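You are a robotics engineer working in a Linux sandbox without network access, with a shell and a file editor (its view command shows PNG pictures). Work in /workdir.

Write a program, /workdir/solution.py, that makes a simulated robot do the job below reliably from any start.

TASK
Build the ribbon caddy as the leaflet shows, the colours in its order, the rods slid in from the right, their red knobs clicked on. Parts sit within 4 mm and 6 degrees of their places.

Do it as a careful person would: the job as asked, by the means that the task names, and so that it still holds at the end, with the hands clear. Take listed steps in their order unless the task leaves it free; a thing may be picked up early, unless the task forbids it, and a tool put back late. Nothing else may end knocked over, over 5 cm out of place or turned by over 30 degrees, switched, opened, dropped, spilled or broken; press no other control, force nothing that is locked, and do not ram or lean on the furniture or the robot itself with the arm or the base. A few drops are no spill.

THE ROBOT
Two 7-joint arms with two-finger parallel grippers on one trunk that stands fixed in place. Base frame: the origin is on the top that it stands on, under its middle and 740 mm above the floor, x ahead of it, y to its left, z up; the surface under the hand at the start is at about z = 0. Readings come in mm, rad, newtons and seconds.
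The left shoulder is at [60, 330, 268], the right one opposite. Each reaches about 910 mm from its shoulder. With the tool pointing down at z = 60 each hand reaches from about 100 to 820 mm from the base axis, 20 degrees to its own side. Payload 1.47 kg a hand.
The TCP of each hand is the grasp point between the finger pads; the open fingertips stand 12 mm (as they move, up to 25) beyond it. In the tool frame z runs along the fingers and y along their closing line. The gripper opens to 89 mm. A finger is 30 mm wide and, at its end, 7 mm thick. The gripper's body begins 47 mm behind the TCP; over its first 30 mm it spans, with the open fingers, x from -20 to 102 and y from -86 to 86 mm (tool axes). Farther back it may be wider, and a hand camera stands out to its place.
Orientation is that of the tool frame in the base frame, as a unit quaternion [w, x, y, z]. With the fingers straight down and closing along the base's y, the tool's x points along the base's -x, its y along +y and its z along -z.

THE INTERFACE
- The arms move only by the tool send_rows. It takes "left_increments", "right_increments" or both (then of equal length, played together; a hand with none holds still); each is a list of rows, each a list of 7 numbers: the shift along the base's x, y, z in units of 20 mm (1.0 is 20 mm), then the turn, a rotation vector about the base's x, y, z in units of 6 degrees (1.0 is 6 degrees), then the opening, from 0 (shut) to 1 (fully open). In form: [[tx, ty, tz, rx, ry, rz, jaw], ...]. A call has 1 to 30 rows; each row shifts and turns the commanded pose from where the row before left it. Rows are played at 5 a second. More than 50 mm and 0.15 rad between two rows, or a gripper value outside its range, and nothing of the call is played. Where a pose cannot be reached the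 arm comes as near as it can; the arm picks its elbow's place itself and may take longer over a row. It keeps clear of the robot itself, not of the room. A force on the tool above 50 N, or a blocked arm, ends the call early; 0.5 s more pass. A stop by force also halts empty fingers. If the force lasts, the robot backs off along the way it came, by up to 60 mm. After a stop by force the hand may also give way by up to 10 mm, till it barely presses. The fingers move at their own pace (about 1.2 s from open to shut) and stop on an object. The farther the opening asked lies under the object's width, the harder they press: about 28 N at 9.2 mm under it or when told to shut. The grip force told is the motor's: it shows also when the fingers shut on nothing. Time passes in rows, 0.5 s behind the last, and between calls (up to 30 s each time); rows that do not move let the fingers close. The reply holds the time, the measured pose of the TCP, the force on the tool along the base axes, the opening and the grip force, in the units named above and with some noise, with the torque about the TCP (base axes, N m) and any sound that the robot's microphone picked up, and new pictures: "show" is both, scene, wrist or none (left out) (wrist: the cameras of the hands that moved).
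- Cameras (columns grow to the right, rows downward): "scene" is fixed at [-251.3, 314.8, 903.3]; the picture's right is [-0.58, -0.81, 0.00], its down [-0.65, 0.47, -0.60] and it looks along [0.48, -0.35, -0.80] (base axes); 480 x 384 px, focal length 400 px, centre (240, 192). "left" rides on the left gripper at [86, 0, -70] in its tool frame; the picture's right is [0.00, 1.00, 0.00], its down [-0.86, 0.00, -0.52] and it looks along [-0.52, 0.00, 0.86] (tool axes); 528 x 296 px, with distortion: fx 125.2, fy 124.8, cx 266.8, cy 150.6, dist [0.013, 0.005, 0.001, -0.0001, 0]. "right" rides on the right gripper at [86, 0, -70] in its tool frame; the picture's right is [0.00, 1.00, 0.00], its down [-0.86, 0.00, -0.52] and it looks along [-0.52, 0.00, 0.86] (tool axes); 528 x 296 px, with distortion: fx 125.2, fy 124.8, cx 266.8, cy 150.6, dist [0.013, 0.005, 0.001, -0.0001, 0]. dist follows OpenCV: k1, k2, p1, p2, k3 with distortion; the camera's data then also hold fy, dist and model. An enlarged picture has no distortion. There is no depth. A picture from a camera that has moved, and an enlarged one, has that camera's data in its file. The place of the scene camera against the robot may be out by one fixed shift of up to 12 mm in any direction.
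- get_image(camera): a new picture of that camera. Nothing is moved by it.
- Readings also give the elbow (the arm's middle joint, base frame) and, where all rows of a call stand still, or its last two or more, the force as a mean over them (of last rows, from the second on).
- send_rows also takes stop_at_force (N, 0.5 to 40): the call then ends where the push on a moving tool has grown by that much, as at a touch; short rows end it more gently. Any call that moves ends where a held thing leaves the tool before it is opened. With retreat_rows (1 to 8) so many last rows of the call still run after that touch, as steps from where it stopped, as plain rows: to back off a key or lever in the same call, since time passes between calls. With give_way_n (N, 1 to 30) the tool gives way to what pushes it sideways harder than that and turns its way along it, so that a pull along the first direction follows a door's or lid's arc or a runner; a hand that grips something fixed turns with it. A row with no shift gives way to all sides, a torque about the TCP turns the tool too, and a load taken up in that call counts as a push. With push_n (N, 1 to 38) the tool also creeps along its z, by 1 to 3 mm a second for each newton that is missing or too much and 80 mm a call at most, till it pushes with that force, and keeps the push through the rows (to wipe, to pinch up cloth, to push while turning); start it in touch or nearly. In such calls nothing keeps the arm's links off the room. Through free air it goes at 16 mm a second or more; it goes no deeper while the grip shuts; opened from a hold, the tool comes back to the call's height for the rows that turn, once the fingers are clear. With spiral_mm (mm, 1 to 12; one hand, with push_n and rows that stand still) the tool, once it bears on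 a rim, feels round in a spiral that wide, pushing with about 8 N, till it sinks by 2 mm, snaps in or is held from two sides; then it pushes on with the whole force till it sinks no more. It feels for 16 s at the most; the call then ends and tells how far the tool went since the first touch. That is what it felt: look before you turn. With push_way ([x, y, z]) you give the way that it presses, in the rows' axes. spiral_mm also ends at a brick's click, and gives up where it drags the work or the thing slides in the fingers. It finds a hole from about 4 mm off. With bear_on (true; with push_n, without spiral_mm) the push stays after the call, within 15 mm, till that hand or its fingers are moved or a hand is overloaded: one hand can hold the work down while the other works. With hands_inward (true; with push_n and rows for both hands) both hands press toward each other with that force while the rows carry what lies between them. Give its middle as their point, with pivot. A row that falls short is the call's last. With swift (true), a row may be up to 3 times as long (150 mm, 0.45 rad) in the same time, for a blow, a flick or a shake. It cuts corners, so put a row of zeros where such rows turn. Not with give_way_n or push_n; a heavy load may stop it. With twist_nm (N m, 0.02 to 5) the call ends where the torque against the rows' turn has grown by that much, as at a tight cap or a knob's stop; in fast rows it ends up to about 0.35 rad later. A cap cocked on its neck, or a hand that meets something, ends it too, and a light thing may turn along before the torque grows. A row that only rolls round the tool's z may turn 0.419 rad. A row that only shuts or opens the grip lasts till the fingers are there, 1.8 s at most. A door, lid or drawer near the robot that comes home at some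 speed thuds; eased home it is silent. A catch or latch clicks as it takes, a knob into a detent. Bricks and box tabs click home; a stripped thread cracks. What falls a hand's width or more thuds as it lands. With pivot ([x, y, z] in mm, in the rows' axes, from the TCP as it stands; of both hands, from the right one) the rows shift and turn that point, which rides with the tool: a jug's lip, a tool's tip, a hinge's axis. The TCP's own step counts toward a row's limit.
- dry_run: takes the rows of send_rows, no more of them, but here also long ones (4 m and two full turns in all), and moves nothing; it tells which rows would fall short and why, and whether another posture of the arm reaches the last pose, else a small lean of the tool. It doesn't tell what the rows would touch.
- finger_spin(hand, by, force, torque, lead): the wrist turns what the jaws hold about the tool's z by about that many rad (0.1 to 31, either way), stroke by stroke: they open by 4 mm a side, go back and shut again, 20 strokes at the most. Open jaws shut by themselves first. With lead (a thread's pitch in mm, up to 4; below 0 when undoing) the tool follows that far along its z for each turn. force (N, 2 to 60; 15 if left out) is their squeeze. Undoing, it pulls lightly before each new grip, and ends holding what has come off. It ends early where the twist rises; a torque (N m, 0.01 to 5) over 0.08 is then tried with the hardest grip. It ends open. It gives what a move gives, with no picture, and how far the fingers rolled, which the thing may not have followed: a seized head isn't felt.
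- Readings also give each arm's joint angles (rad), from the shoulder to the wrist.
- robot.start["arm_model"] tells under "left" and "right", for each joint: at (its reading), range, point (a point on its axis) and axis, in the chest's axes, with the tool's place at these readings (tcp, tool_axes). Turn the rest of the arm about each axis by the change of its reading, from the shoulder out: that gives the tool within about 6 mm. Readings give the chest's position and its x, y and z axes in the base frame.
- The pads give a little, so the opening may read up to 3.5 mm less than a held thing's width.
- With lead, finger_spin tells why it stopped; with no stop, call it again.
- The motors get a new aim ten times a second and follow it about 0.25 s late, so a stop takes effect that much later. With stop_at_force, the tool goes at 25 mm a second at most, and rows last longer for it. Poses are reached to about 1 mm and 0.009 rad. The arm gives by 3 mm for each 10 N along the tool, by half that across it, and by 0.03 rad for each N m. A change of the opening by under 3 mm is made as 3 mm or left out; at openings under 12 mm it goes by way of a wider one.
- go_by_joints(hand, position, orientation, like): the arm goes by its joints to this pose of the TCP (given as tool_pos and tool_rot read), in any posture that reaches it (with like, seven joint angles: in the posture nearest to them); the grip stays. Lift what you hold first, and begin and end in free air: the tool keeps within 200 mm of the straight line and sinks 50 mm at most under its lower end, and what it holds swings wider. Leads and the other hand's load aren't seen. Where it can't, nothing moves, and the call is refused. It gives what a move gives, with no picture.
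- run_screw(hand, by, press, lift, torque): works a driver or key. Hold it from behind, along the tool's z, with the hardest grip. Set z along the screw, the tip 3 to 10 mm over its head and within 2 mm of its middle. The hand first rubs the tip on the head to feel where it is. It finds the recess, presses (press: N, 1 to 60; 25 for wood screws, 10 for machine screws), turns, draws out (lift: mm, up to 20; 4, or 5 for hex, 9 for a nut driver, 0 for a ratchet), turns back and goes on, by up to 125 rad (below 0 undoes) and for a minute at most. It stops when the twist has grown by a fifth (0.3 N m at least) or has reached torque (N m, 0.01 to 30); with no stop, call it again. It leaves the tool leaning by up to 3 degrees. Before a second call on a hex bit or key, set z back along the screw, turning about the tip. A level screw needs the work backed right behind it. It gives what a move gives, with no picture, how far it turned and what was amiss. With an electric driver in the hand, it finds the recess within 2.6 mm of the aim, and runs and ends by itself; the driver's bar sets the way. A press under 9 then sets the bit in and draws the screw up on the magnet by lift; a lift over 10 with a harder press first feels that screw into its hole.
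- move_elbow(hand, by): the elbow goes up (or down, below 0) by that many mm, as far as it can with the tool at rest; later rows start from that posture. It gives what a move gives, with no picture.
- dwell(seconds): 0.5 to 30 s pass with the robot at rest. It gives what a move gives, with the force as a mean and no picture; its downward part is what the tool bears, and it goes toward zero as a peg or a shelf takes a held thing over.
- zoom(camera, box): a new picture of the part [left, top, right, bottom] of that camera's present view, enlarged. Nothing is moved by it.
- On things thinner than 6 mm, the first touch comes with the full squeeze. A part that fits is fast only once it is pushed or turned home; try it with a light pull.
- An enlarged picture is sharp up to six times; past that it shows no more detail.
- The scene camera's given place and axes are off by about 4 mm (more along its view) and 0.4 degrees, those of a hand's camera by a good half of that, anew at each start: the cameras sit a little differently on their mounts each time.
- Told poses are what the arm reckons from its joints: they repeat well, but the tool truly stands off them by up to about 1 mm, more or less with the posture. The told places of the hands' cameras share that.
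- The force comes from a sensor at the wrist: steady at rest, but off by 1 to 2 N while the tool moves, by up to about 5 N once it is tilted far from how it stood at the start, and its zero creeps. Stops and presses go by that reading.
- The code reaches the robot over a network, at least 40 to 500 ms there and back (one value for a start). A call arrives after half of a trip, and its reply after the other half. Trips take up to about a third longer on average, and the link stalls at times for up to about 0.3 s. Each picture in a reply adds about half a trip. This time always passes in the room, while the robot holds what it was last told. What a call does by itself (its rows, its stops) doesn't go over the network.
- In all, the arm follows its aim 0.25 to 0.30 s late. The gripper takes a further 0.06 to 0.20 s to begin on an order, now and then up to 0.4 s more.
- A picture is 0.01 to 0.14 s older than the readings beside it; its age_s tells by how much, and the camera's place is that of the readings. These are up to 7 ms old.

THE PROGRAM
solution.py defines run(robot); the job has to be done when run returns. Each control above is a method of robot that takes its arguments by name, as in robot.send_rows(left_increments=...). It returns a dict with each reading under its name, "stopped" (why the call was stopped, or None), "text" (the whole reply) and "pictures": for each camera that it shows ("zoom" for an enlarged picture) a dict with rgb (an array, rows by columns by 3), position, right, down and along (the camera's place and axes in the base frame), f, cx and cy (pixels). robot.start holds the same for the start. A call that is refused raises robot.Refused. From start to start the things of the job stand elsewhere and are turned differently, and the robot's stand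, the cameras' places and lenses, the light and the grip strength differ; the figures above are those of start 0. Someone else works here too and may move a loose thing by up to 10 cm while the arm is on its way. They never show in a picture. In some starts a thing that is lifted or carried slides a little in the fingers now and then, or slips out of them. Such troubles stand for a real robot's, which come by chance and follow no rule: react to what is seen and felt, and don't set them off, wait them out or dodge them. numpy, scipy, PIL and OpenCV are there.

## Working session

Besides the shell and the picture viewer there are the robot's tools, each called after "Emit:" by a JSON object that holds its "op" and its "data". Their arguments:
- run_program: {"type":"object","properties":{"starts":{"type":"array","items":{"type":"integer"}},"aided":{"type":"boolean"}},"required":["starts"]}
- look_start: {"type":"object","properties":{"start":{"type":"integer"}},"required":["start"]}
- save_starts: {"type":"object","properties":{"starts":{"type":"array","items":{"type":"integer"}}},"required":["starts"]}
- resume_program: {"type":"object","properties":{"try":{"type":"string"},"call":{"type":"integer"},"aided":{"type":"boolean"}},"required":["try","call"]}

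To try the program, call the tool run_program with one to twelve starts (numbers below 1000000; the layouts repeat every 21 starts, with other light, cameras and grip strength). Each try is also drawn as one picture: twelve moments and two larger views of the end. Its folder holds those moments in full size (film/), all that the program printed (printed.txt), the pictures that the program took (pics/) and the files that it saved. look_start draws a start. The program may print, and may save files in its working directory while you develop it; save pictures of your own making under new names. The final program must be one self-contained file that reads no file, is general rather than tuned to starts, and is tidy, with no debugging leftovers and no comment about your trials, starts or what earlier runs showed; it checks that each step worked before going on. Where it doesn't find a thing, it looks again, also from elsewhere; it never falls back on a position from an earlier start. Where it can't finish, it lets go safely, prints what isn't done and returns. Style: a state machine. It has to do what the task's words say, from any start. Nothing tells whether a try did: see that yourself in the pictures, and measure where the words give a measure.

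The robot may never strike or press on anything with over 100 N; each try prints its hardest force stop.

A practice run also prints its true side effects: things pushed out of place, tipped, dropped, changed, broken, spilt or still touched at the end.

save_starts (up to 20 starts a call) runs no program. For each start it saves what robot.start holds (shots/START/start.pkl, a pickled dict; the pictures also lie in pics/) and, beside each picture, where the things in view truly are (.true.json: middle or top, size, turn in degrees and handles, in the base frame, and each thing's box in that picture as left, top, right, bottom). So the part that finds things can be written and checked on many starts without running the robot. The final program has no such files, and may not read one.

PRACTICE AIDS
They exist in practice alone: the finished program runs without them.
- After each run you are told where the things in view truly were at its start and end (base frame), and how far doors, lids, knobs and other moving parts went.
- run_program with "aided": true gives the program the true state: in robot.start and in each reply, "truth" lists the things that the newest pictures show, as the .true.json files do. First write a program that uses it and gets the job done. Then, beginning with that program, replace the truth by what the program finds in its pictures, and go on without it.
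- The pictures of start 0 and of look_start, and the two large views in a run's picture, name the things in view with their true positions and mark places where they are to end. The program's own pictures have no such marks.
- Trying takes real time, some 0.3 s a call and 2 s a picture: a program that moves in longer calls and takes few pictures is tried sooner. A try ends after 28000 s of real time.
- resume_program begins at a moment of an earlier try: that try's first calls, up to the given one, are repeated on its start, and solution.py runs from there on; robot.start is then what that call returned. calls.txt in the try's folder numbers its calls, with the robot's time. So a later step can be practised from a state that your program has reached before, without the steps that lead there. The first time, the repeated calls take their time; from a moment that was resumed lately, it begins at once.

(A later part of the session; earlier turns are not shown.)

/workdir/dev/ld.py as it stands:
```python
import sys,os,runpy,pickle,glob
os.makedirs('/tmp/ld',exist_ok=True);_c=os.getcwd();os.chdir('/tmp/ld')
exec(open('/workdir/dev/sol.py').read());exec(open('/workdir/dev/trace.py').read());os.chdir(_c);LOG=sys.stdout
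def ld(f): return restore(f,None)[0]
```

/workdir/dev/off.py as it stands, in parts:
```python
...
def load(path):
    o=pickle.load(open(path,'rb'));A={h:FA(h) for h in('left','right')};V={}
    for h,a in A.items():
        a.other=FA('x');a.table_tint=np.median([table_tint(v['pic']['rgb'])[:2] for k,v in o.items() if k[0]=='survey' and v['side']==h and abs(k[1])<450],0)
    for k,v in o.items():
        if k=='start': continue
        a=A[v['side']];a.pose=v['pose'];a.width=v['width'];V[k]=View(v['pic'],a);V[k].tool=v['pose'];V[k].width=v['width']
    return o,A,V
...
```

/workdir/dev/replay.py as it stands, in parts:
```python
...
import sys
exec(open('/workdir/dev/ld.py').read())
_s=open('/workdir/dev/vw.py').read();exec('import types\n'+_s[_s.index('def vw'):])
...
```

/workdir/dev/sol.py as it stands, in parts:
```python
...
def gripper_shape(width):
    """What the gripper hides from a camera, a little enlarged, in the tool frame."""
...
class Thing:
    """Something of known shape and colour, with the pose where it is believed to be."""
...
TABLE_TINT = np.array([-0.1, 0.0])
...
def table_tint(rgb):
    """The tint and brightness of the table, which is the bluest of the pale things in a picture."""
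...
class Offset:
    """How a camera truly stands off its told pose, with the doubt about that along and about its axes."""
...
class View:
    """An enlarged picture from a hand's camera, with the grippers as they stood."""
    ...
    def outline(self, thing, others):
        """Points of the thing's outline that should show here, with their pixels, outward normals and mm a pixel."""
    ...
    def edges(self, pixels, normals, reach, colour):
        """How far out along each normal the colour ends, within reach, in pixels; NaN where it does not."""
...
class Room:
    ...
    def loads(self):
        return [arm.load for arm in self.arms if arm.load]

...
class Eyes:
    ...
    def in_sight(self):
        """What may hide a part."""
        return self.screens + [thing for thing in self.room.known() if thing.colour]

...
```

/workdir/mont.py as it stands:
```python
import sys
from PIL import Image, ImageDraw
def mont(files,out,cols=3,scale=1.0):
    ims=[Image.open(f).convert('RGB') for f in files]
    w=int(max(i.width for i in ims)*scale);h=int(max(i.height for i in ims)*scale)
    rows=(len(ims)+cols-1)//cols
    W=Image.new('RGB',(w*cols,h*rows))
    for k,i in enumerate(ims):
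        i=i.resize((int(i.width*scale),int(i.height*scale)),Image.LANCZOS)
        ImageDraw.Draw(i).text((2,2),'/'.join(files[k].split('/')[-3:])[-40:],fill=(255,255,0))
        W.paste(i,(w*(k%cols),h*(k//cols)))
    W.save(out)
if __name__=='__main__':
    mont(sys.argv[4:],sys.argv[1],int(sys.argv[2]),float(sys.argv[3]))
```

```bash
cd /workdir; for s in 21 48 35; do echo == $s; grep -v REFUSED runs/037_start$s/log.txt | grep -B6 -A9 -m1 'does not sit' | cut -c1-250; done
```

```text
== 21
   feel right 5 N short 8.6 off [-1.97  0.48 -8.35 -0.1  -0.3   0.07] F [ 0.2  0.8 -0.3] w 11.9
   TEXT 153 send_rows  ['the right tool went since the first touch: [-5.1, -3.3, -0.4]']
   TEXT 155 send_rows  ['the right tool went since the first touch: [-10.0, 1.7, -0.7]']
[158 327s] VERIFY
   measure base 0.33 [ 0.81 -0.41 -1.67 -0.03 -0.18 -1.51] part 0.34 fill 0.59 [-0.89  0.7  -0.11  0.59  4.33 -2.14] rel [107.27   3.95  13.22] d [19, 20]
   measure base 0.82 [ 4.9  -3.49  0.93 -0.05  0.11 -5.45] part 0.37 fill 0.86 [-0.17 -4.01 -2.66 -4.49 -0.35 -1.95] rel [103.5    9.33   8.61] d [21, 22]
  !! VERIFY the end panel does not sit in its seat
   truth end panel [-11.61  -4.57   4.04] -7.0 0
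[167 338s] RECOVER
[167 338s] SURVEY
[212 391s] FIND_PARTS
   find end panel 14 0.10 [573. 476.  34.] s1 | 0.00 [ 256. -433.   40.] s0
   find end panel 2 0.18 [ 428. -101.   34.] s1
   find end panel 4 0.05 [ 417. -181.   40.] s0
  !! FIND_PARTS the end panel was not found
   cpu 15
== 48
   TEXT 207 send_rows stopped in row 10 (left hand): it sank and bears again, or is held from two sides; the commanded pose is now the measured one ['the left tool went since the first touch: [-1.7, -3.5, 1.4]']
   TEXT 209 send_rows  ['the left tool went since the first touch: [1.3, -2.1, 0.0]']
   TEXT 211 send_rows stopped in row 10 (left hand): it sank and bears again, or is held from two sides; the commanded pose is now the measured one ['the left tool went since the first touch: [0.9, -5.6, -14.3]']
[214 416s] VERIFY
   measure base 0.66 [ 2.08  0.36 -0.91 -0.05 -0.07 -0.03] part 0.24 fill 0.88 [-0.72  0.91 -0.24 -0.    0.07  1.01] rel [-40.76  39.48  51.76] d [35, 36]
   measure base 0.21 [4.53 0.38 0.44 0.12 0.06 0.24] part 0.13 fill 0.56 [-0.22 -0.5   1.    0.02 -0.41 -0.02] rel [-42.65  38.4   51.44] d [37, 38]
  !! VERIFY the purple reel does not sit in its seat
   truth satin ribbon reel [  1.22 -10.17  -1.01] 7.0 90
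[222 423s] RECOVER
[222 423s] SURVEY
[267 477s] FIND_PARTS
   find purple reel 14 0.00 [188. 197.  31.] s0 | 0.00 [340. 200.  31.] s0
   find purple reel 2 
   find purple reel 4 
  !! FIND_PARTS the purple reel was not found
   cpu 8
== 35
   feel left 5 N short 19.8 off [  0.28  -0.05 -19.81   0.03  -0.12  -0.05] F [0.2 0.  1. ] w 53.6
   TEXT 247 send_rows  ['the left tool went since the first touch: [-1.2, -2.5, 0.1]']
   TEXT 249 send_rows stopped in row 10 (left hand): it sank and bears again, or is held from two sides; the commanded pose is now the measured one ['the left tool went since the first touch: [0.3, -5.4, -13.3]']
[252 536s] VERIFY
   measure base 0.64 [-1.19  0.25 -0.54 -0.03 -0.05 -0.01] part 0.97 fill 0.99 [ 7.8   0.13 -0.57 -0.03 -0.44 -0.11] rel [-28.98  38.85  51.02] d [44, 45]
   measure base 0.25 [ 3.93 -0.2   0.25  0.05  0.05  0.22] part 0.20 fill 0.64 [ 0.29 -1.1   0.49  0.02  0.05 -0.74] rel [-41.54  38.29  51.17] d [46, 47]
  !! VERIFY the purple reel does not sit in its seat
   truth satin ribbon reel [ 2.74 -9.85 -0.  ] 7.0 90
[260 544s] RECOVER
[260 544s] SURVEY
[305 603s] FIND_PARTS
   find purple reel 14 0.00 [199. 215.  31.] s0 | 0.00 [284. 168.  31.] s0
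   find purple reel 2 
   find purple reel 4 
  !! FIND_PARTS the purple reel was not found
   cpu 9
```

```bash
cd /workdir && cat src/40_view.py
```

```text
# ---------------------------------------------------------------------------
# Pictures: colours, outlines and the fitting of poses
# ---------------------------------------------------------------------------

# A colour is told by its tint (log red over blue, log green over the two), once the camera's cast is taken
# out, and by its log brightness over the table's.
TABLE_TINT = np.array([-0.1, 0.0])
# name: hue (the tint's direction), (least, most) strength of the tint, tolerance across it, (least, most) brightness
COLOURS = {
    "table": (180, (0.01, 0.22), 0.06, (-1.0, 0.8)),
    "cream": (6, (0.01, 0.25), 0.06, (-1.2, 1.0)),
    "beech": (7, (0.27, 0.62), 0.05, (-0.7, 1.0)),
    "shaded beech": (7, (0.25, 0.65), 0.06, (-1.8, 1.0)),
    "oak": (1, (0.38, 1.20), 0.10, (-1.6, 0.8)),
    "walnut": (-4, (0.15, 0.72), 0.07, (-2.2, -0.25)),
    "glossy walnut": (-4, (0.12, 1.00), 0.08, (-3.0, 0.0)),
    "label": (-29, (0.35, 1.70), 0.16, (-2.4, 0.6)),
    "red": (-29, (0.62, 1.90), 0.17, (-1.8, 0.8)),
    "rosy": (-25, (0.12, 1.90), 0.17, (-2.5, 0.9)),
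    "orange": (2, (0.92, 2.10), 0.16, (-1.2, 0.9)),
    "yellow": (19, (0.70, 2.30), 0.17, (-1.4, 0.9)),
    "green": (94, (0.28, 1.10), 0.22, (-1.8, 0.6)),
    "teal": (154, (0.40, 1.80), 0.20, (-1.8, 0.6)),
    "blue": (189, (0.42, 1.50), 0.16, (-2.0, 0.6)),
    "purple": (251, (0.28, 1.00), 0.18, (-2.0, 0.6)),
    "pink": (-41, (0.22, 0.78), 0.13, (-1.2, 0.9)),
    "white": (6, (0.01, 0.28), 0.08, (-0.9, 1.0)),
    "black": (-3, (-0.05, 0.36), 0.10, (-4.0, -0.72)),
}
BURN_OUT = ("white", "cream")  # in strong light these lose their tint


def tints(rgb):
    level = np.log(np.asarray(rgb, np.float32) + 6)
    red, green, blue = np.moveaxis(level, -1, 0)
    return np.stack([red - blue, green - (red + blue) / 2, level.max(-1)], -1)


def table_tint(rgb):
    """The tint and brightness of the table, which is the bluest of the pale things in a picture."""
    values = tints(cv2.blur(rgb, (3, 3))[::3, ::3]).reshape(-1, 3)
    pale = (np.abs(values[:, 0]) < 0.6) & (np.abs(values[:, 1]) < 0.15) & (values[:, 2] > np.log(60))
    values = values[pale] if pale.sum() > 50 else values
    least, most = np.percentile(values[:, 0], [8, 40])
    return np.median(values[(values[:, 0] >= least) & (values[:, 0] <= most)], axis=0)


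def within(value, least, most, softness):
    return np.clip(0.5 + np.minimum(value - least, most - value) / softness, 0, 1)


def sample(picture, pixels):
    """The picture's values at a two-dimensional array of pixels."""
    pixels = np.clip(pixels, -10, 2000).astype(np.float32)
    return cv2.remap(picture, pixels, None, cv2.INTER_LINEAR, borderMode=cv2.BORDER_REPLICATE)


def camera_pose(picture):
    pose = shift(picture["position"])
    axes = np.c_[picture["right"], picture["down"], picture["along"]]
    pose[:3, :3] = Rotation.from_matrix(axes).as_matrix()
    return pose


class Offset:
    """How a camera truly stands off its told pose, with the doubt about that along and about its axes."""

    MOUNT, POSTURE = (1.5, 1.5, 2.0, 0.2, 0.2, 0.2), (1.0, 1.0, 1.0, 0.1, 0.1, 0.1)

    def __init__(self, spread):
        self.pose, self.doubt = np.eye(4), np.diag(np.square(spread))


class View:
    """An enlarged picture from a hand's camera, with the grippers as they stood."""

    def __init__(self, picture, arm, offset=None):
        self.arm, self.rgb = arm, np.ascontiguousarray(picture["rgb"])
        self.smooth = cv2.GaussianBlur(self.rgb.astype(np.float32), (0, 0), 0.7)
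        self.focal, self.centre = picture["f"], np.array([picture["cx"], picture["cy"]]) - 0.5
        self.told_camera = camera_pose(picture)
        self.offset = offset or Offset(Offset.POSTURE)
        self.brightness = table_tint(self.rgb)[2]
        self.grippers = [arm.gripper(), arm.other.gripper()]

    @property
    def camera(self):
        return self.told_camera @ self.arm.mount.pose @ self.offset.pose

    def project(self, points):
        """Pixels and depths of points; those behind the camera land far outside the picture."""
        local = apply(inverse(self.camera), points)
        depth = np.maximum(local[..., 2], 1e-3)
        return self.focal * local[..., :2] / depth[..., None] + self.centre, depth

    def rays(self, pixels):
        return np.c_[(pixels - self.centre) / self.focal, np.ones(len(pixels))] @ self.camera[:3, :3].T

    def shows(self, pixels, border=0):
        return ((pixels >= border) & (pixels <= np.array(self.rgb.shape[1::-1]) - 1 - border)).all(-1)

    def likeness(self, rgb, colour):
        """From 0 to 1: how well these values of the picture agree with the colour."""
        hue, (least, most), across, (darkest, brightest) = COLOURS[colour]
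        values = tints(rgb)
        seen = values[..., :2] - (self.arm.table_tint - TABLE_TINT)
        way = turn(Z, hue)[:2, 0]
        like = (within(seen @ way, least, most, 0.03 + 0.12 * most)
                * within(seen @ (-way[1], way[0]), -across, across, 0.6 * across)
                * within(values[..., 2] - self.brightness, darkest, brightest, 0.25))
        return np.maximum(like, within(rgb.min(-1), 240, np.inf, 10)) if colour in BURN_OUT else like

    def colour_map(self, colour):
        return self.likeness(self.smooth, colour).astype(np.float32)

    def unhidden(self, points, things):
        """Which points no gripper and none of the things hides."""
        free = np.ones(len(points), bool)
        for thing in self.grippers + list(things):
            free &= thing.hit(place(self.camera), points) > 0.995
        return free

    def open_pixels(self, things):
        """1 where the picture shows the room and 0 where it shows a gripper or one of the things."""
        height, width = self.rgb.shape[:2]
        pixels = np.mgrid[2:height:4, 2:width:4][::-1].transpose(1, 2, 0)
        free = self.unhidden(place(self.camera) + 1000 * self.rays(pixels.reshape(-1, 2)), things)
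        return cv2.resize(free.reshape(pixels.shape[:2]).astype(np.float32), (width, height))

    def surface(self, thing, others):
        """How well the picture agrees with the thing's colour, at a spread of the spots where the thing should show."""
        eye, points = place(self.camera), apply(thing.pose, thing.shape.inner)
        points = eye + np.minimum(thing.hit(eye, points), 1)[:, None] * (points - eye)
        points = points[np.linalg.norm(apply(inverse(thing.pose), points)[:, 1:], axis=1) >= thing.shape.hub]
        pixels = self.project(points)[0]
        pixels = pixels[self.shows(pixels) & self.unhidden(points, [other for other in others if other is not thing])]
        return self.likeness(sample(self.smooth, pixels[None])[0], thing.colour) if len(pixels) else np.zeros(0)

    def outline(self, thing, others):
        """Points of the thing's outline that should show here, with their pixels, outward normals and mm a pixel."""
        shape, eye = thing.shape, place(self.camera)
        sight = unit(shape.points - apply(inverse(thing.pose), eye))
        facing = -np.array([(faces * sight).sum(1) for faces in (shape.first_faces, shape.second_faces)])
        # A flat face seen at a glancing angle may mirror the table, so that either of its edges looks like the outline.
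        glancing = (facing.max(0) < 0.33) & ((shape.first_faces * shape.second_faces).sum(1) < 0.1)
        rim = ((facing[0] > 0) != (facing[1] > 0)) & ~glancing
        outward = unit(np.cross(shape.tangents[rim], sight[rim]))
        outward *= np.sign((outward * (shape.first_faces + shape.second_faces)[rim]).sum(1))[:, None]
        points, outward = apply(thing.pose, shape.points[rim]), outward @ thing.pose[:3, :3].T
        pixels, depth = self.project(points)
        along = unit(self.project(points + shape.tangents[rim] @ thing.pose[:3, :3].T)[0] - pixels)
        normals = along[:, ::-1] * (1, -1)
        normals *= np.sign((normals * (self.project(points + outward)[0] - pixels)).sum(1))[:, None]
        keep = self.shows(pixels, 4) & np.isinf(thing.hit(eye, points + 0.3 * outward))
        keep &= np.isinf(thing.hit(eye, points + 1.5 * outward))
        for side in (-1.0, 1.0):
            keep[keep] = self.unhidden((points + side * outward)[keep], others)
        return points[keep], pixels[keep], normals[keep], depth[keep] / self.focal

    def edges(self, pixels, normals, reach, colour):
        """How far out along each normal the colour ends, within reach, in pixels; NaN where it does not."""
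        span = int(min(reach.max(), 60)) + 5
        steps = np.arange(-span, span + 0.1, 0.5)
        lines = pixels[:, None] + steps[None, :, None] * normals[:, None]
        along = (normals[:, ::-1] * (1, -1))[:, None]
        profile = np.mean([sample(self.smooth, lines + k * along) for k in (-1.5, 0, 1.5)], axis=0)
        like = ndimage.uniform_filter1d(self.likeness(profile, colour), 3, axis=1)
        slope = np.linalg.norm(ndimage.gaussian_filter1d(profile, 1.5, axis=1, order=1), axis=2)
        before, after = np.roll(slope, 1, 1), np.roll(slope, -1, 1)
        score = np.roll(like, 5, 1) * (1.25 - np.roll(like, -5, 1)) * np.sqrt(np.maximum(slope - 0.5, 0))
        score *= (slope >= before) & (slope > after) & (np.abs(steps) <= np.minimum(reach, span - 4)[:, None])
        best = (np.arange(len(pixels)), (score * (1 - 0.5 * (steps / reach[:, None]) ** 2)).argmax(1))
        fine = 0.25 * (after - before)[best] / np.maximum((2 * slope - before - after)[best], 1e-6)
        return np.where(score[best] > 0.25, steps[best[1]] + fine, np.nan)


class Match:
    """A thing's outline in one view, each point paired with the plane of sight through the edge found for it."""

    def __init__(self, view, thing, others, reach):
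        self.view, self.thing, self.body = view, thing, thing.carrier or thing
        points, pixels, normals, scale = view.outline(thing, [other for other in others if other is not thing])
        out = view.edges(pixels, normals, np.maximum(reach / scale, 2.0), thing.edge_colour) if len(points) else scale
        found = np.isfinite(out)
        pixels = pixels + np.nan_to_num(out)[:, None] * normals
        self.expected = unit(np.cross(view.rays(pixels), view.rays(pixels + normals[:, ::-1] * (1, -1))))
        self.points = apply(inverse(thing.pose), points[found])
        self.planes = self.expected[found] @ view.camera[:3, :3]
        self.noise = 0.1 + 0.5 * scale[found]

    def misses(self):
        """The points and the planes' normals in the base frame, and how far each point is off its plane."""
        points, planes = apply(self.thing.pose, self.points), self.planes @ self.view.camera[:3, :3].T
        return points, planes, ((points - place(self.view.camera)) * planes).sum(1)

    def borne_out(self):
        """The normals of the planes on which their points now lie."""
        _, planes, miss = self.misses()
        return planes[np.abs(miss) < 0.4 + 2 * self.noise]


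def outline_share(matches):
    """The share of an outline that lies on edges.

    The worst direction counts by half, since the sides of a long thing still fit when it has moved along them.
    """
    found = np.vstack([match.borne_out() for match in matches])
    expected = np.vstack([match.expected for match in matches])
    share = len(found) / max(len(expected), 20)
    ways = np.transpose([apply(turn(Z, angle), X) for angle in range(0, 180, 10)])
    by_way = (np.square(found @ ways).sum(0) + 3 * share) / (np.square(expected @ ways).sum(0) + 3)
    return (share + by_way.min()) / 2


SWELL = 0.25


def twist_pose(twist):
    return shift(twist[:3]) @ spin(np.radians(twist[3:]))


def twist_slopes(frame, points, planes):
    """How the misses grow with shifts along and turns about the axes of a frame."""
    axes = frame[:3, :3]
    return np.c_[planes @ axes, np.radians(np.cross(points - place(frame), planes) @ axes)]


def fit(doubts, views, others=(), reach=6.0, offsets=()):
    """Move things till their outlines lie on the edges in the views.

    doubts holds for each thing the covariance of its pose, along and about its own axes through its middle. The
    given offsets of cameras are corrected as well. Gives for each thing the share of its outline that was found
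    where it now stands.
    """
    unknowns = [*doubts, *offsets]
    columns = {one: slice(6 * k, 6 * k + 6) for k, one in enumerate(unknowns)}
    total = np.zeros(6 * len(unknowns))
    doubt = block_diag(*doubts.values(), *(offset.doubt for offset in offsets))
    stiffness = np.linalg.inv(doubt + 1e-8 * np.eye(len(total)))
    reaches = [reach] + [reach * 0.55 ** k for k in range(8) if reach * 0.55 ** k > 1.5] + [1.5]
    pieces = [*doubts, *(other for other in others if other.carrier in doubts)]
    for width in reaches:
        matches = [Match(view, piece, others, width) for view in views for piece in pieces]
        for softness in (0.5 * width, 0.25 * width, 0.1 * width, 0.0):
            normal, pull = stiffness.copy(), stiffness @ total
            for match in matches:
                points, planes, miss = match.misses()
                slopes = np.zeros((len(miss), len(total)))
                frame = match.body.pose @ shift(match.body.shape.middle)
                slopes[:, columns[match.body]] = twist_slopes(frame, points, planes)
                for offset in (match.view.offset, match.view.arm.mount):
                    if offset in columns:
                        slopes[:, columns[offset]] = -twist_slopes(match.view.camera, points, planes)
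                weight = 1 / (1 + (miss / (match.noise + softness)) ** 2) / (2 * match.noise) ** 2
                # Blur may swell or shrink a whole outline a little, which must not pass for a change of distance.
                swell, firmness = weight @ slopes, weight.sum() + 1 / SWELL ** 2
                normal += slopes.T @ (weight[:, None] * slopes) - np.outer(swell, swell) / firmness
                pull += slopes.T @ (weight * miss) - swell * (weight @ miss) / firmness
            step = -np.linalg.solve(normal, pull)
            total += step
            for thing in doubts:
                middle = thing.shape.middle
                thing.pose = thing.pose @ shift(middle) @ twist_pose(step[columns[thing]]) @ shift(-middle)
            for offset in offsets:
                offset.pose = offset.pose @ twist_pose(step[columns[offset]])
    return {thing: outline_share([match for match in matches if match.body is thing]) for thing in doubts}


def fill(thing, views, others):
    """The share of the thing's visible surface that has its colour."""
    values = np.concatenate([view.surface(thing, others) for view in views])
    return float(values.sum() / max(len(values), 10))


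def best_fit(thing, doubt, guesses, views, others, reach):
    """Fit the thing from one guess after another till one agrees well; gives the best one's share and fill."""
    found = []
    for guess in guesses:
        thing.pose = guess
        share, filled = fit({thing: doubt}, views, others, reach)[thing], fill(thing, views, others)
        found.append((share * filled + 0.05 * (not found), share, filled, thing.pose))
        if share > 0.8 and filled > 0.6:
            break
    _, share, filled, thing.pose = max(found, key=lambda entry: entry[0])
    return share, filled
```

```bash
cd /workdir && grep -v REFUSED runs/037_start35/log.txt | awk '/CHOOSE_SITE/{f=1} f' | head -100 | grep -v 'feel\|CARRY\|GRASP$\|CHOOSE$\|APPROACH$' | cut -c1-200
```

```text
[72 108s] CHOOSE_SITE
   cpu 32
  PLAN base [253. -39.  22.] -> spot [345. -40.   0.] right grip 3 slant 0/0 [ 1.04  0.07  0.    2.56 -0.    0.51 -2.08] [ 0.74  0.21  0.    2.37 -0.    0.56 -0.95]
   confirm base 1.00 fill 0.99 [ 0.15 -0.46 -0.05  0.   -0.    0.02] d 1
   confirm base 1.00 fill 0.99 [ 0.46 -0.04  0.05  0.   -0.    0.01] d 2
   confirm base 1.00 fill 1.00 [-0.01 -0.14 -0.12  0.   -0.    0.01] d 3
[93 206s] SET_DOWN
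   confirm base 1.00 fill 0.99 [ 0.08  0.11 -0.08  0.   -0.   -0.41] d 4
  PLAN end panel [ 248. -221.   40.] -> left panel [333.  68.  12.] left grip 2 slant 15/15 [1.19 0.74 0.   1.42 0.14 1.21 0.47] [0.67 0.1  0.   2.39 0.25 0.85 0.61]
   confirm end panel 1.00 fill 1.00 [ 0.47 -0.17  0.04  0.    0.   -0.  ] d 5
   confirm end panel 1.00 fill 1.00 [ 0.09 -0.39  0.05 -0.   -0.   -0.02] d 6
   confirm end panel 0.91 fill 0.98 [-0.04 -0.3  -0.01 -0.    0.    0.25] d 7
[112 245s] ALIGN
   confirm base 1.00 fill 0.98 [ 0.   -0.22  0.01 -0.    0.    0.09] d 8
   measure base 0.99 [-0.31  0.27  0.11 -0.03  0.01 -0.  ] part 0.97 fill 0.96 [-0.1   0.05  0.26  0.12  0.01 -0.09] rel [-108.52    0.35   44.89] d [9, 10]
[119 257s] LOWER
[126 270s] VERIFY
   measure base 0.98 [-0.51  0.21 -0.06 -0.02 -0.05 -0.01] part 1.00 fill 1.00 [-0.57 -0.2   0.44 -0.05 -0.01 -0.27] rel [-109.04   -0.42   12.6 ] d [11, 12]
   truth end panel [ 0.35 -1.08  0.11] 6.0 0
  PLAN end panel [ 219. -259.   40.] -> right panel [ 358. -147.   12.] right grip 1 slant 15/15 [ 0.07  0.03  0.    2.64 -2.87 -0.69  0.49] [ 0.54 -0.2   0.    2.86 -0.42  0.27  0.82]
   confirm end panel 1.00 fill 1.00 [ 0.3   0.84 -0.   -0.    0.   -0.1 ] d 13
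   confirm end panel 1.00 fill 1.00 [-0.07 -0.27  0.02 -0.   -0.    0.02] d 14
   confirm end panel 1.00 fill 1.00 [ 0.27 -0.04  0.02 -0.   -0.   -0.1 ] d 15
[147 306s] ALIGN
   confirm base 1.00 fill 0.99 [ 0.33 -0.42 -0.03 -0.    0.   -0.09] d 16
   measure base 0.98 [ 0.15  0.17  0.47  0.05  0.08 -0.02] part 1.00 fill 0.97 [0.04 0.01 0.49 0.08 0.05 0.09] rel [108.53  -0.18  44.29] d [17, 18]
[153 313s] LOWER
[160 327s] VERIFY
   measure base 0.98 [ 0.57  0.04  0.02 -0.03  0.05  0.  ] part 1.00 fill 1.00 [ 0.54  0.2   0.61  0.74 -0.19  0.13] rel [108.95   0.14  12.7 ] d [19, 20]
   truth end panel [ 0.32  0.64 -0.26] -173.0 0
  PLAN blue reel [199. 215.  31.] -> blue reel [375.  40.  52.] left grip 1 slant 15/15 [ 1.    0.15  0.    2.6   2.88 -0.62 -0.4 ] [ 0.72  0.08  0.    2.55  0.51  0.36 -1.2 ]
   confirm blue reel 0.94 fill 0.98 [-1.1   0.05 -0.03  0.    0.   -0.06] d 21
   confirm blue reel 0.91 fill 0.99 [-0.22 -0.11  0.04  0.    0.    0.11] d 22
   confirm blue reel 0.93 fill 0.99 [ 0.33 -0.18  0.17 -0.   -0.   -0.02] d 23
[182 364s] ALIGN
   confirm base 0.69 fill 0.89 [11.47 -0.25 -0.11 -0.   -0.    0.07] d 24
   measure base 0.55 [-0.82  0.06 -0.4   0.02 -0.08 -0.02] part 0.96 fill 0.99 [ 0.04  0.12  0.05 -0.    0.07 -0.03] rel [-85.78  39.89  89.35] d [25, 26]
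  !! ALIGN the blue reel is not seen clearly before its seat
[186 369s] RECOVER
[188 373s] ALIGN
   confirm base 0.58 fill 0.98 [-11.45  -0.28   0.25  -0.    -0.     0.06] d 27
   measure base 0.93 [-0.12  0.24  0.08 -0.04  0.04 -0.07] part 0.93 fill 0.99 [ 0.04  0.09  0.07  0.    0.   -0.01] rel [-64.3   39.5   90.47] d [28, 29]
[192 379s] LOWER
[199 392s] VERIFY
   measure base 0.96 [ 0.64 -0.16 -0.05 -0.01 -0.03  0.02] part 0.91 fill 0.99 [ 0.65 -0.32  0.13  0.04 -0.17  0.37] rel [-75.95  38.85  51.23] d [30, 31]
   truth satin ribbon reel [ 0.19 -0.93 -0.17] 6.0 90
  PLAN purple reel [284. 168.  31.] -> purple reel [379.   2.  51.] left grip 0 slant 0/0 [ 0.63 -0.22  0.    2.93 -0.    0.43 -0.99] [ 0.8   0.24  0.    2.29  0.    0.62 -0.66]
   confirm purple reel 0.97 fill 0.89 [-0.01 -0.42  0.05  0.    0.   -0.59] d 32
   confirm purple reel 1.00 fill 0.81 [-0.17 -0.14  0.09  0.    0.    0.08] d 33
   confirm purple reel 0.91 fill 0.81 [-0.53 -0.2  -0.   -0.   -0.   -0.19] d 34
[214 416s] ALIGN
   confirm base 0.72 fill 0.94 [-11.42   0.15  -0.39   0.     0.    -0.01] d 35
   measure base 0.61 [-0.04  0.11  0.28  0.07  0.03  0.04] part 0.97 fill 0.94 [ 0.02  0.09  0.02 -0.    0.02  0.01] rel [-26.88  39.84  90.04] d [36, 37]
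[218 422s] LOWER
   TEXT 224 send_rows  ['the left tool went since the first touch: [-5.1, -0.4, 0.0]']
   TEXT 226 send_rows  ['the left tool went since the first touch: [-2.7, 0.1, 0.0]']
   TEXT 228 send_rows  ['the left tool went since the first touch: [-6.0, -4.0, 0.0]']
  !! LOWER the purple reel stopped 15 mm short
[229 477s] RECOVER
[231 481s] ALIGN
   confirm base 0.63 fill 0.94 [ 0.61  0.9  -0.11  0.   -0.   -0.23] d 38
```

```bash
cd /workdir && python3 mont.py /tmp/m.png 2 0.9 runs/037_start35/d024.jpg runs/037_start35/d027.jpg runs/037_start35/d025.jpg runs/037_start35/d028.jpg; sed -n 1,160p src/30_shapes.py | sed -n '85,160p'
```

```text
    for side in (-1, 1):
        solids += [block((-18, 18), (side * inner, side * (inner + 10)), (tip + 1.5, tip - 42)),
                   block((-13, 13), (side * inner, side * (inner + 17)), (tip - 7, tip - 42)),
                   np.vstack([block((-18, 18), (side * inner, side * (inner + 20)), (tip - 39,)),
                              block((-18, 18), (side * 5, side * (58 + 0.37 * width)), (tip - 70,))])]
    return Shape(solids + [block((74, 114), (-18, 18), (-105, -82))], 500)


def panel_solids():
    arch = ((68.2, 31), (62, 54), (50, 64), (18, 68))
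    tab = ((72, 0), (74, 2), (74.4, 30.2), (73, 31.7))
    ear = ((85.6, 20), (85.6, 30.2), (87, 31.7), (94, 31.7), (94, 20))
    solids = [plate([(side * y, z) for y, z in half for side in (-1, 1)], 6) for half in (arch, tab)]
    for side in (-1, 1):
        solids += [block((-6, 6), (side * 70, side * 94), (12.3, 24)), plate([(side * y, z) for y, z in ear], 6)]
    return solids


# Each part is drawn as it sits in the caddy: x to the right, y to the back, z up.
ROW = 39.0
BASE = Shape([block((-133, 133), (-95, 95), (4, 24))]
             + [block((-93, 93), (row - half, row + half), (23, top))
                for row in (-ROW, ROW) for half, top in ((27, 34), (21, 40))], 6)
PANEL = Shape(panel_solids(), 3)
REEL = Shape([lathe([(-11, 27), (-9, 27)], 48), lathe([(-10, 25), (10, 25)], 48), lathe([(9, 27), (11, 27)], 48)],
             hub=18)
ROD = Shape([lathe([(-245, 3), (-238, 5), (1, 5)], 24), lathe([(0, 12), (15, 12), (20, 9)], 24)], 3, most=24)
KNOB = Shape([lathe([(0, 12), (-16, 12), (-22, 8)])], 2)
BAR = Shape([block((-128, 128), (-5, 5), (8, 24))]
            + [block(xs, (-5, 5), (0, 9)) for xs in ((-128, -115.7), (-102.3, 102.3), (115.7, 128))], 1.5, most=20)

# What else stands on the table. A holder is drawn about the part that lies in it.
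TRAY = Shape([block((-22, 22), (-27, 27), (-31, -17.5)), block((-22, 22), (-21, 21), (-31, -11.5))], 50)
PANEL_RACK = Shape([block((-24, 24), (-54, 54), (-6, 12))], 50)
ROD_RACK = Shape([block((-196, -26), (-28, 28), (-17, 6))], 50)
LEAFLET = Shape([block((25 * step - 5, 230), (-235, 235), (0, 45 * step + 45)) for step in range(6)], 500)
COLUMN = Shape([lathe([(0, 66), (16, 66)], 16), lathe([(0, 54), (320, 54)], 16)], 500)
POST = Shape([lathe([(0, 56), (125, 60)], 16)], 500)
BEYOND_TABLE = Shape([block((-300, 900), (-400, 400), (0, 300))], 500)
WALL = Shape([block((0, 300), (-1200, 1200), (0, 1200))], 5000)


class Thing:
    """Something of known shape and colour, with the pose where it is believed to be."""

    carrier = None  # what it is so closely fitted into that its outline tells where that is

    def __init__(self, name, shape, colour=None, pose=None):
        self.name, self.shape, self.pose = name, shape, pose
        self.colour = self.edge_colour = colour

    def corners(self):
        return apply(self.pose, block(*zip(self.shape.low, self.shape.high)))

    def middle(self):
        return apply(self.pose, self.shape.middle)

    def lowest(self):
        return apply(self.pose, self.shape.corners)[:, 2].min()

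    def hit(self, eye, points):
        back = inverse(self.pose)
        return self.shape.hit(apply(back, eye), apply(back, points))

    def holds(self, points):
        return self.shape.holds(apply(inverse(self.pose), points))

    def overlaps(self, others):
        inner = apply(self.pose, self.shape.inner)
        return any(other.holds(inner).mean() > 0.15 for other in others)

    def gap(self, balls):
        """The least room between these balls and the thing."""
        return float((self.shape.gaps(apply(inverse(self.pose), balls[:, :3])) - balls[:, 3]).min())
```

View /tmp/m.png

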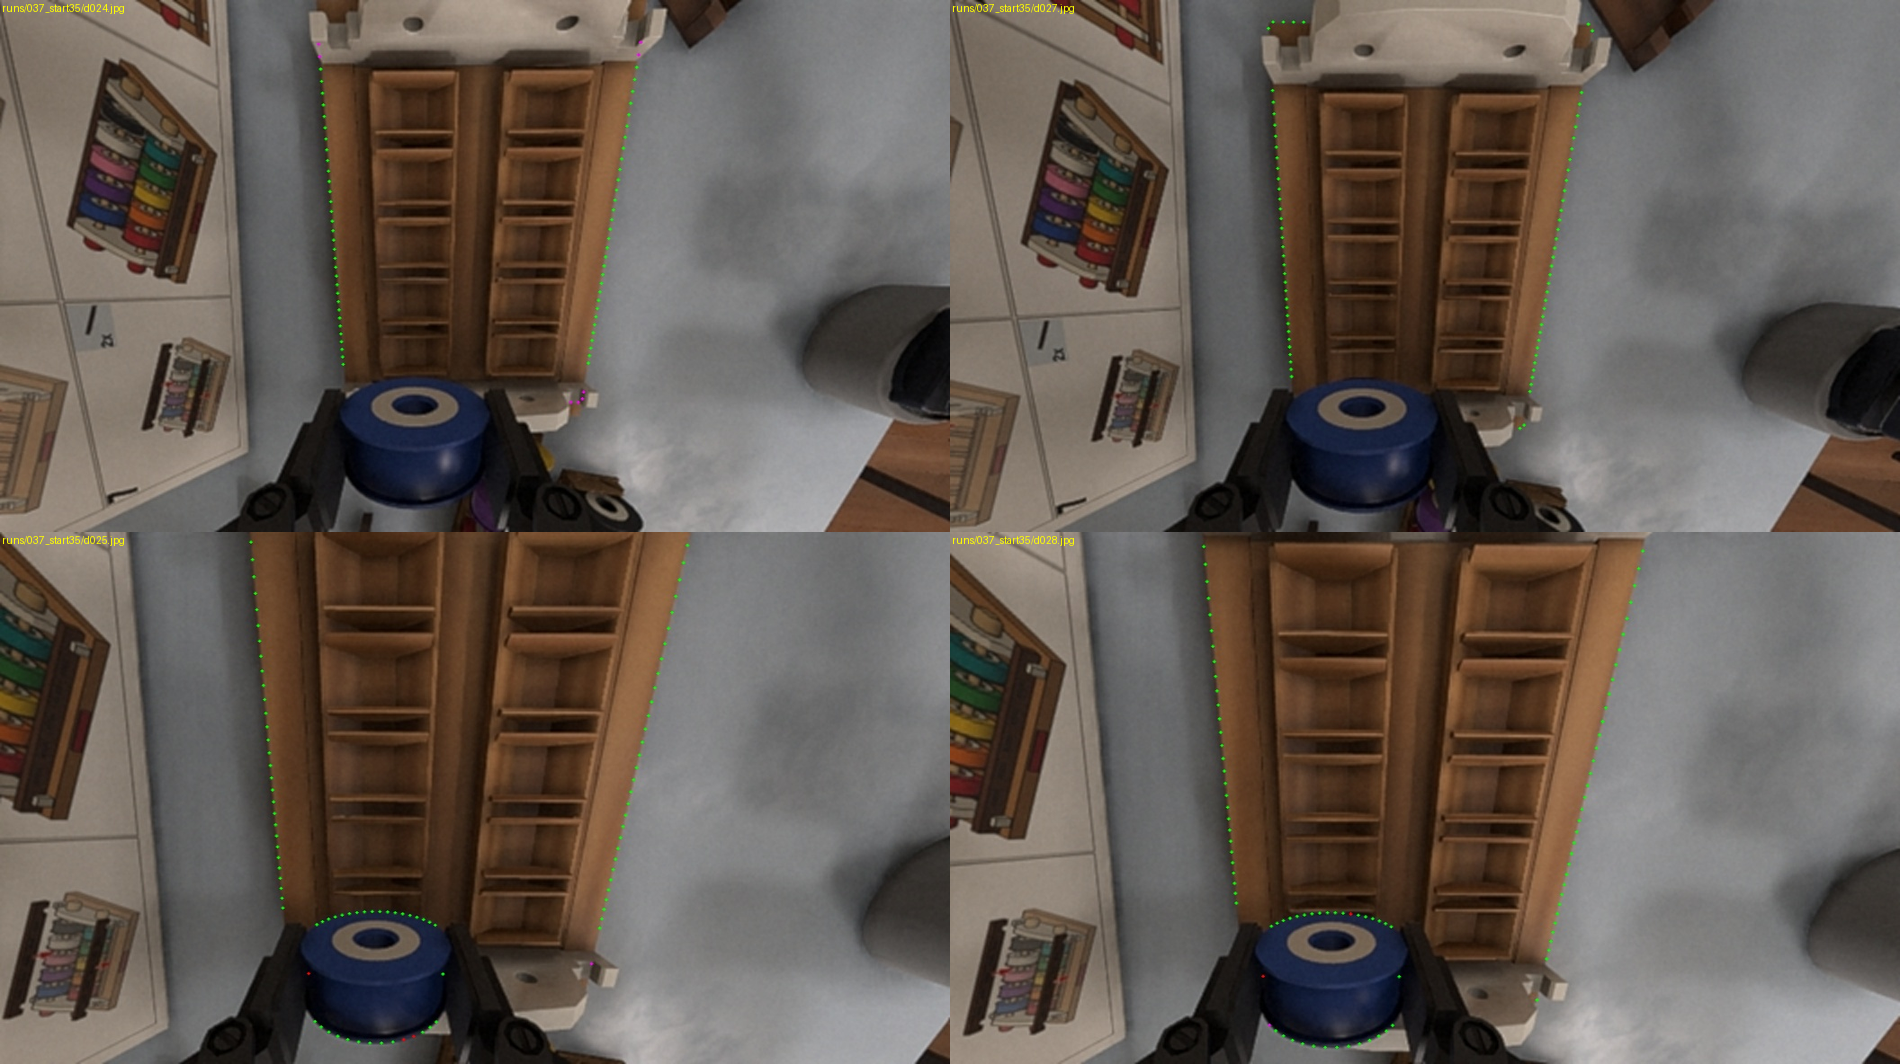

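```bash
cd /workdir && cat src/60_parts.py; cat dev/vw.py
```

```text
# ---------------------------------------------------------------------------
# The parts, how they are gripped and where the leaflet puts them
# ---------------------------------------------------------------------------

class Grip:
    """A way to hold a part: the tool's pose in the part's frame, and the openings that go with it."""

    def __init__(self, point, yaw, lean, depth, width, room, penalty=0.0):
        """The fingertips go depth beyond the point; before and after, the fingers stand room wider than the part."""
        self.pose = tool_down(*point, yaw) @ turn(Y, lean) @ shift(0, 0, depth - fingertip(width - 2))
        self.width, self.opening, self.penalty = width, width + room, penalty


def corner_depth(reach, lean):
    """How deep a leaning finger goes if its lower corner is to get this far down."""
    return (reach - 15 * abs(np.sin(np.radians(lean)))) / np.cos(np.radians(lean))


def end_grip(way, lean, flip, below, penalty):
    """A grip on a round end that is led along x, either way: the fingers stay behind x = 0 and go below the axis."""
    sine, cosine = np.sin(np.radians(lean)), np.cos(np.radians(lean))
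    point = (-way * (2.5 + 15 * cosine), 0, 15 * sine - below)
    return Grip(point, 180 * flip, lean * way * (-1 if flip else 1), 0, 24, 14, penalty)


class Stance:
    """A way in which a part rests, the height at which it is then best told from above, and what it lies in."""

    def __init__(self, pose, height, holder=None):
        self.pose, self.height, self.holder = pose, height, holder

    def centred(self, shape):
        """The pose that has the shape in this stance with its middle above the origin."""
        return shift(-apply(self.pose, shape.middle) * (1, 1, 0)) @ self.pose


class Kind:
    """What the parts of one sort have in common."""

    def __init__(self, name, shape, grips, turns, stances, way=-Z, run=0.0, leading=None, edge_colour=None):
        """The turns leave a part looking the same. It is laid out in the first of the stances, and may come to the
        others by a fall. It goes into its seat along way, over the length of run, with the leading points first."""
        self.name, self.shape, self.grips, self.turns, self.stances = name, shape, grips, turns, stances
        self.way, self.run, self.leading, self.edge_colour = way, run, leading or [shape.middle], edge_colour
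        self.lift = shift(0, 0, 20 if stances[0].holder else 4)


LEANS = (0, 15, -15, 30, -30, 45, -45)
HALF_TURNS = [np.eye(4), turn(Z, 180)]
ROLLS = [turn(X, angle) for angle in range(0, 360, 15)]

BASES = Kind(
    "base", BASE,
    grips=[Grip((0, row, 34), yaw, 0, 8.5, 53, 9) for row in (-ROW, ROW) for yaw in (0, 180)],
    turns=[np.eye(4)], stances=[Stance(np.eye(4), 22)])
PANELS = Kind(
    "end panel", PANEL,
    grips=[Grip((0, 0, 52), 90, lean, corner_depth(18, lean), 12, 16) for lean in LEANS],
    turns=HALF_TURNS, run=24,
    stances=[Stance(shift(0, 0, 6), 68, PANEL_RACK), Stance(np.eye(4), 62), Stance(shift(0, 0, 6) @ turn(Y, 90), 11)])
REELS = Kind(
    "reel", REEL,
    grips=[Grip((0, 0, 0), 0, lean, corner_depth(13, lean), 54, 10) for lean in LEANS]
    + [Grip((side * out, 0, 0), 0, -side * lean, corner_depth(13, lean), 54, 10, 30)
       for side in (1, -1) for lean, out in ((30, 11), (45, 6))]
    + [Grip((0, 0, 0), 90, 0, depth, 22, 8, 30 - 2 * depth) for depth in (0, -10)],
    turns=[half @ roll for half in HALF_TURNS for roll in ROLLS], run=30,
    stances=[Stance(shift(0, 0, 31), 46, TRAY), Stance(shift(0, 0, 27), 42), Stance(shift(0, 0, 11) @ turn(Y, 90), 21)])
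RODS = Kind(
    "rod", ROD,
    grips=[end_grip(-1, lean, flip, below, 13 - below) for lean in (0, 15) for flip in (0, 1) for below in (13, 9)],
    turns=ROLLS, way=-X, run=262, leading=[(-235, 0, 0)], edge_colour="shaded beech",
    stances=[Stance(shift(0, 0, 17), 17, ROD_RACK), Stance(shift(0, 0, 12) @ turn(Y, -1.7), 8.5)])
KNOBS = Kind(
    "knob", KNOB,
    grips=[end_grip(1, lean, flip, below, penalty) for flip in (0, 1)
           for lean, below, penalty in ((30, 19, 0), (45, 21, 0), (60, 22, 0), (90, 15, 0), (0, 9, 20), (-30, 4, 40))],
    turns=ROLLS, way=X, run=36, edge_colour="rosy",
    stances=[Stance(turn(Y, 90), 13), Stance(shift(0, 0, 12), 14), Stance(shift(0, 0, 22) @ turn(Y, -90), 19)])
BARS = Kind(
    "slotted bar", BAR,
    grips=[Grip((x, 0, 24), 0, lean, corner_depth(depth + abs(lean) / 8, lean), 10, 14, 15 - depth)
           for x in (-19, 19) for lean in LEANS for depth in (15, 10)],
    turns=HALF_TURNS, run=45, leading=[(-128, 0, 12), (128, 0, 12)], edge_colour="glossy walnut",
    stances=[Stance(np.eye(4), 20), Stance(shift(0, 0, 5) @ turn(X, 90), 9),
             Stance(shift(0, 0, 24) @ turn(X, 180), 14)])


class Part(Thing):
    """A part of the caddy. Its pose is None while it is not known, and follows the base while it has a seat."""

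    def __init__(self, kind, colour, pose=None):
        super().__init__(f"{colour} {kind.name}" if kind is REELS else kind.name, kind.shape, colour, pose)
        self.kind, self.edge_colour = kind, kind.edge_colour or colour
        self.in_hand = self.grip = None
        self.holder = Thing("holder", kind.stances[0].holder)

    @property
    def pose(self):
        return self.seat.pose if self.seat else self.loose_pose

    @pose.setter
    def pose(self, pose):
        self.seat, self.loose_pose = None, pose

    @property
    def carrier(self):
        return self.seat.base if self.seat and self.kind is PANELS else None

    def turn_shows(self):
        """Whether the part is long enough for a picture to tell that it has turned between the pads."""
        return self.shape.radius > 50


class Spot:
    """A place to put a part down on the table."""

    def __init__(self, pose):
        self.pose, self.way, self.run = pose, -Z, 15.0


class Seat:
    """A place in the caddy for a part of this kind and colour."""

    def __init__(self, name, kind, colour, base, point):
        self.name, self.kind, self.colour, self.base, self.point = name, kind, colour, base, point
        self.run = kind.run

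    @property
    def pose(self):
        return self.base.pose @ shift(self.point)

    @property
    def way(self):
        return self.base.pose[:3, :3] @ self.kind.way

    def shortfall(self, part):
        """How far the part has yet to go along the way in."""
        return float((place(self.pose) - place(part.pose)) @ self.way)

    def misfit(self, part, back=0.0):
        """By how many mm and degrees the part is off its place, or off the place that far back on the way in."""
        pose = shift(-back * self.way) @ self.pose
        axes = 1 if len(self.kind.turns) > 2 else 3
        cosine = np.abs(np.diag(pose[:3, :3].T @ part.pose[:3, :3]))[:axes].min()
        return np.linalg.norm(part.middle() - apply(pose, part.shape.middle)), np.degrees(np.arccos(min(cosine, 1)))

    def has_entered(self, part):
        """Whether a rod or knob is so far in that it only needs pushing."""
        back = self.shortfall(part)
        return self.kind in (RODS, KNOBS) and -6 < back < self.run / 2 and self.misfit(part, back)[0] < 6


def leaflet_seats(base):
    """The seats in the order of the leaflet's steps, seen from the side of the base with the red label."""
    rows = (("back", 1, ("blue", "purple", "pink", "white", "black")),
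            ("front", -1, ("red", "orange", "yellow", "green", "teal")))
    seats = [Seat(f"{end} panel", PANELS, "cream", base, (x, 0, 12)) for end, x in (("left", -109), ("right", 109))]
    seats += [Seat(f"{colour} reel", REELS, colour, base, (38 * k - 76, side * ROW, 51))
              for _, side, colours in rows for k, colour in enumerate(colours)]
    seats += [Seat(f"{row} rod", RODS, "beech", base, (115, side * ROW, 52.5)) for row, side, _ in rows]
    seats += [Seat(f"{row} knob", KNOBS, "red", base, (-115, side * ROW, 52.5)) for row, side, _ in rows]
    return seats + [Seat(f"{row} bar", BARS, "walnut", base, (0, side * 80, 28)) for row, side, _ in rows]


import sys,pickle,types;sys.path.insert(0,'/workdir/dev')
import sol
from sol import *
np.set_printoptions(precision=2,suppress=True,linewidth=200)
def tw(T): return np.r_[T[:3,3],np.degrees(rotvec_between(np.eye(4),T))]
def vw(f):
    d=pickle.load(open(f,'rb'));v=View.__new__(View);v.rgb=d['rgb'];v.smooth=cv2.GaussianBlur(v.rgb.astype(np.float32),(0,0),.7)
    v.focal,v.centre,v.told_camera=d['f'],d['c'],d['camera'];v.offset=Offset(Offset.POSTURE);v.brightness=table_tint(v.rgb)[2]
    v.grippers=[Thing('g',gripper_shape(round(w)),pose=p) for w,p in d.get('grippers',[])]
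    v.arm=types.SimpleNamespace(mount=Offset(Offset.MOUNT),table_tint=d.get('tint',TABLE_TINT))
    return v,d['things']
KINDS={k.name:k for k in (BASES,PANELS,REELS,RODS,KNOBS,BARS)}
def mk(things): return [Part(KINDS['reel' if 'reel' in n else n],c,p) for n,c,p in things]
def wire(v,things,k=3,gain=1.0):
    im=cv2.resize(np.clip(v.rgb[...,::-1]*gain,0,255).astype(np.uint8),None,fx=k,fy=k,interpolation=cv2.INTER_CUBIC)
    for b in things:
        for p in np.clip(v.project(apply(b.pose,b.shape.points))[0],-9,3000): cv2.circle(im,tuple(np.round((p+.5)*k-.5).astype(int)),1,(0,255,0),-1)
    return im
```

```bash
cd /workdir && cat > /tmp/b.py <<'E'
exec(open('/workdir/dev/ld.py').read())
import types
def vw(f):
    d=pickle.load(open(f,'rb'));v=View.__new__(View);v.rgb=d['rgb'];v.smooth=cv2.GaussianBlur(v.rgb.astype(np.float32),(0,0),.7)
    v.focal,v.centre,v.told_camera=d['f'],d['c'],d['camera'];v.offset=Offset(Offset.POSTURE);v.brightness=table_tint(v.rgb)[2]
    v.grippers=[Thing('g',gripper_shape(round(w)),pose=p) for w,p in d.get('grippers',[])]
    v.arm=types.SimpleNamespace(mount=Offset(Offset.MOUNT),table_tint=d.get('tint',TABLE_TINT))
    return v,d['things']
def over(view,things,others,k=2):
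    im=cv2.resize(view.rgb[...,::-1],None,fx=k,fy=k,interpolation=cv2.INTER_CUBIC)
    for t in things:
        P,px,n,sc=view.outline(t,[o for o in others if o is not t])
        if not len(P): continue
        out=view.edges(px,n,np.maximum(2/sc,2),t.edge_colour)
        for p,o,s in zip(px,out,sc):
            c=(255,0,255) if np.isnan(o) else (0,255,0) if abs(o*s)<0.3+0.5*s else (0,0,255)
            cv2.circle(im,tuple(np.round(((p+.5)*k-.5)*16).astype(int)),18,c,-1,cv2.LINE_AA,4)
    return im
E
cat > /tmp/c.py <<'E'
exec(open('/tmp/b.py').read())
j=ld('/workdir/runs/037_start35/s0182_ALIGN.pkl');o=[t for t in j.eyes.in_sight() if t not in j.room.loads()]
ims=[]
for n in (24,27):
    v,th=vw('/workdir/runs/037_start35/d%03d.pkl'%n)
    ims.append(over(v,[j.base,*j.parts[:2]],o,3))
cv2.imwrite('/tmp/m.png',np.vstack(ims))
E
python3 /tmp/c.py; cp /tmp/b.py dev/lv.py
```

```text
(no output)
```

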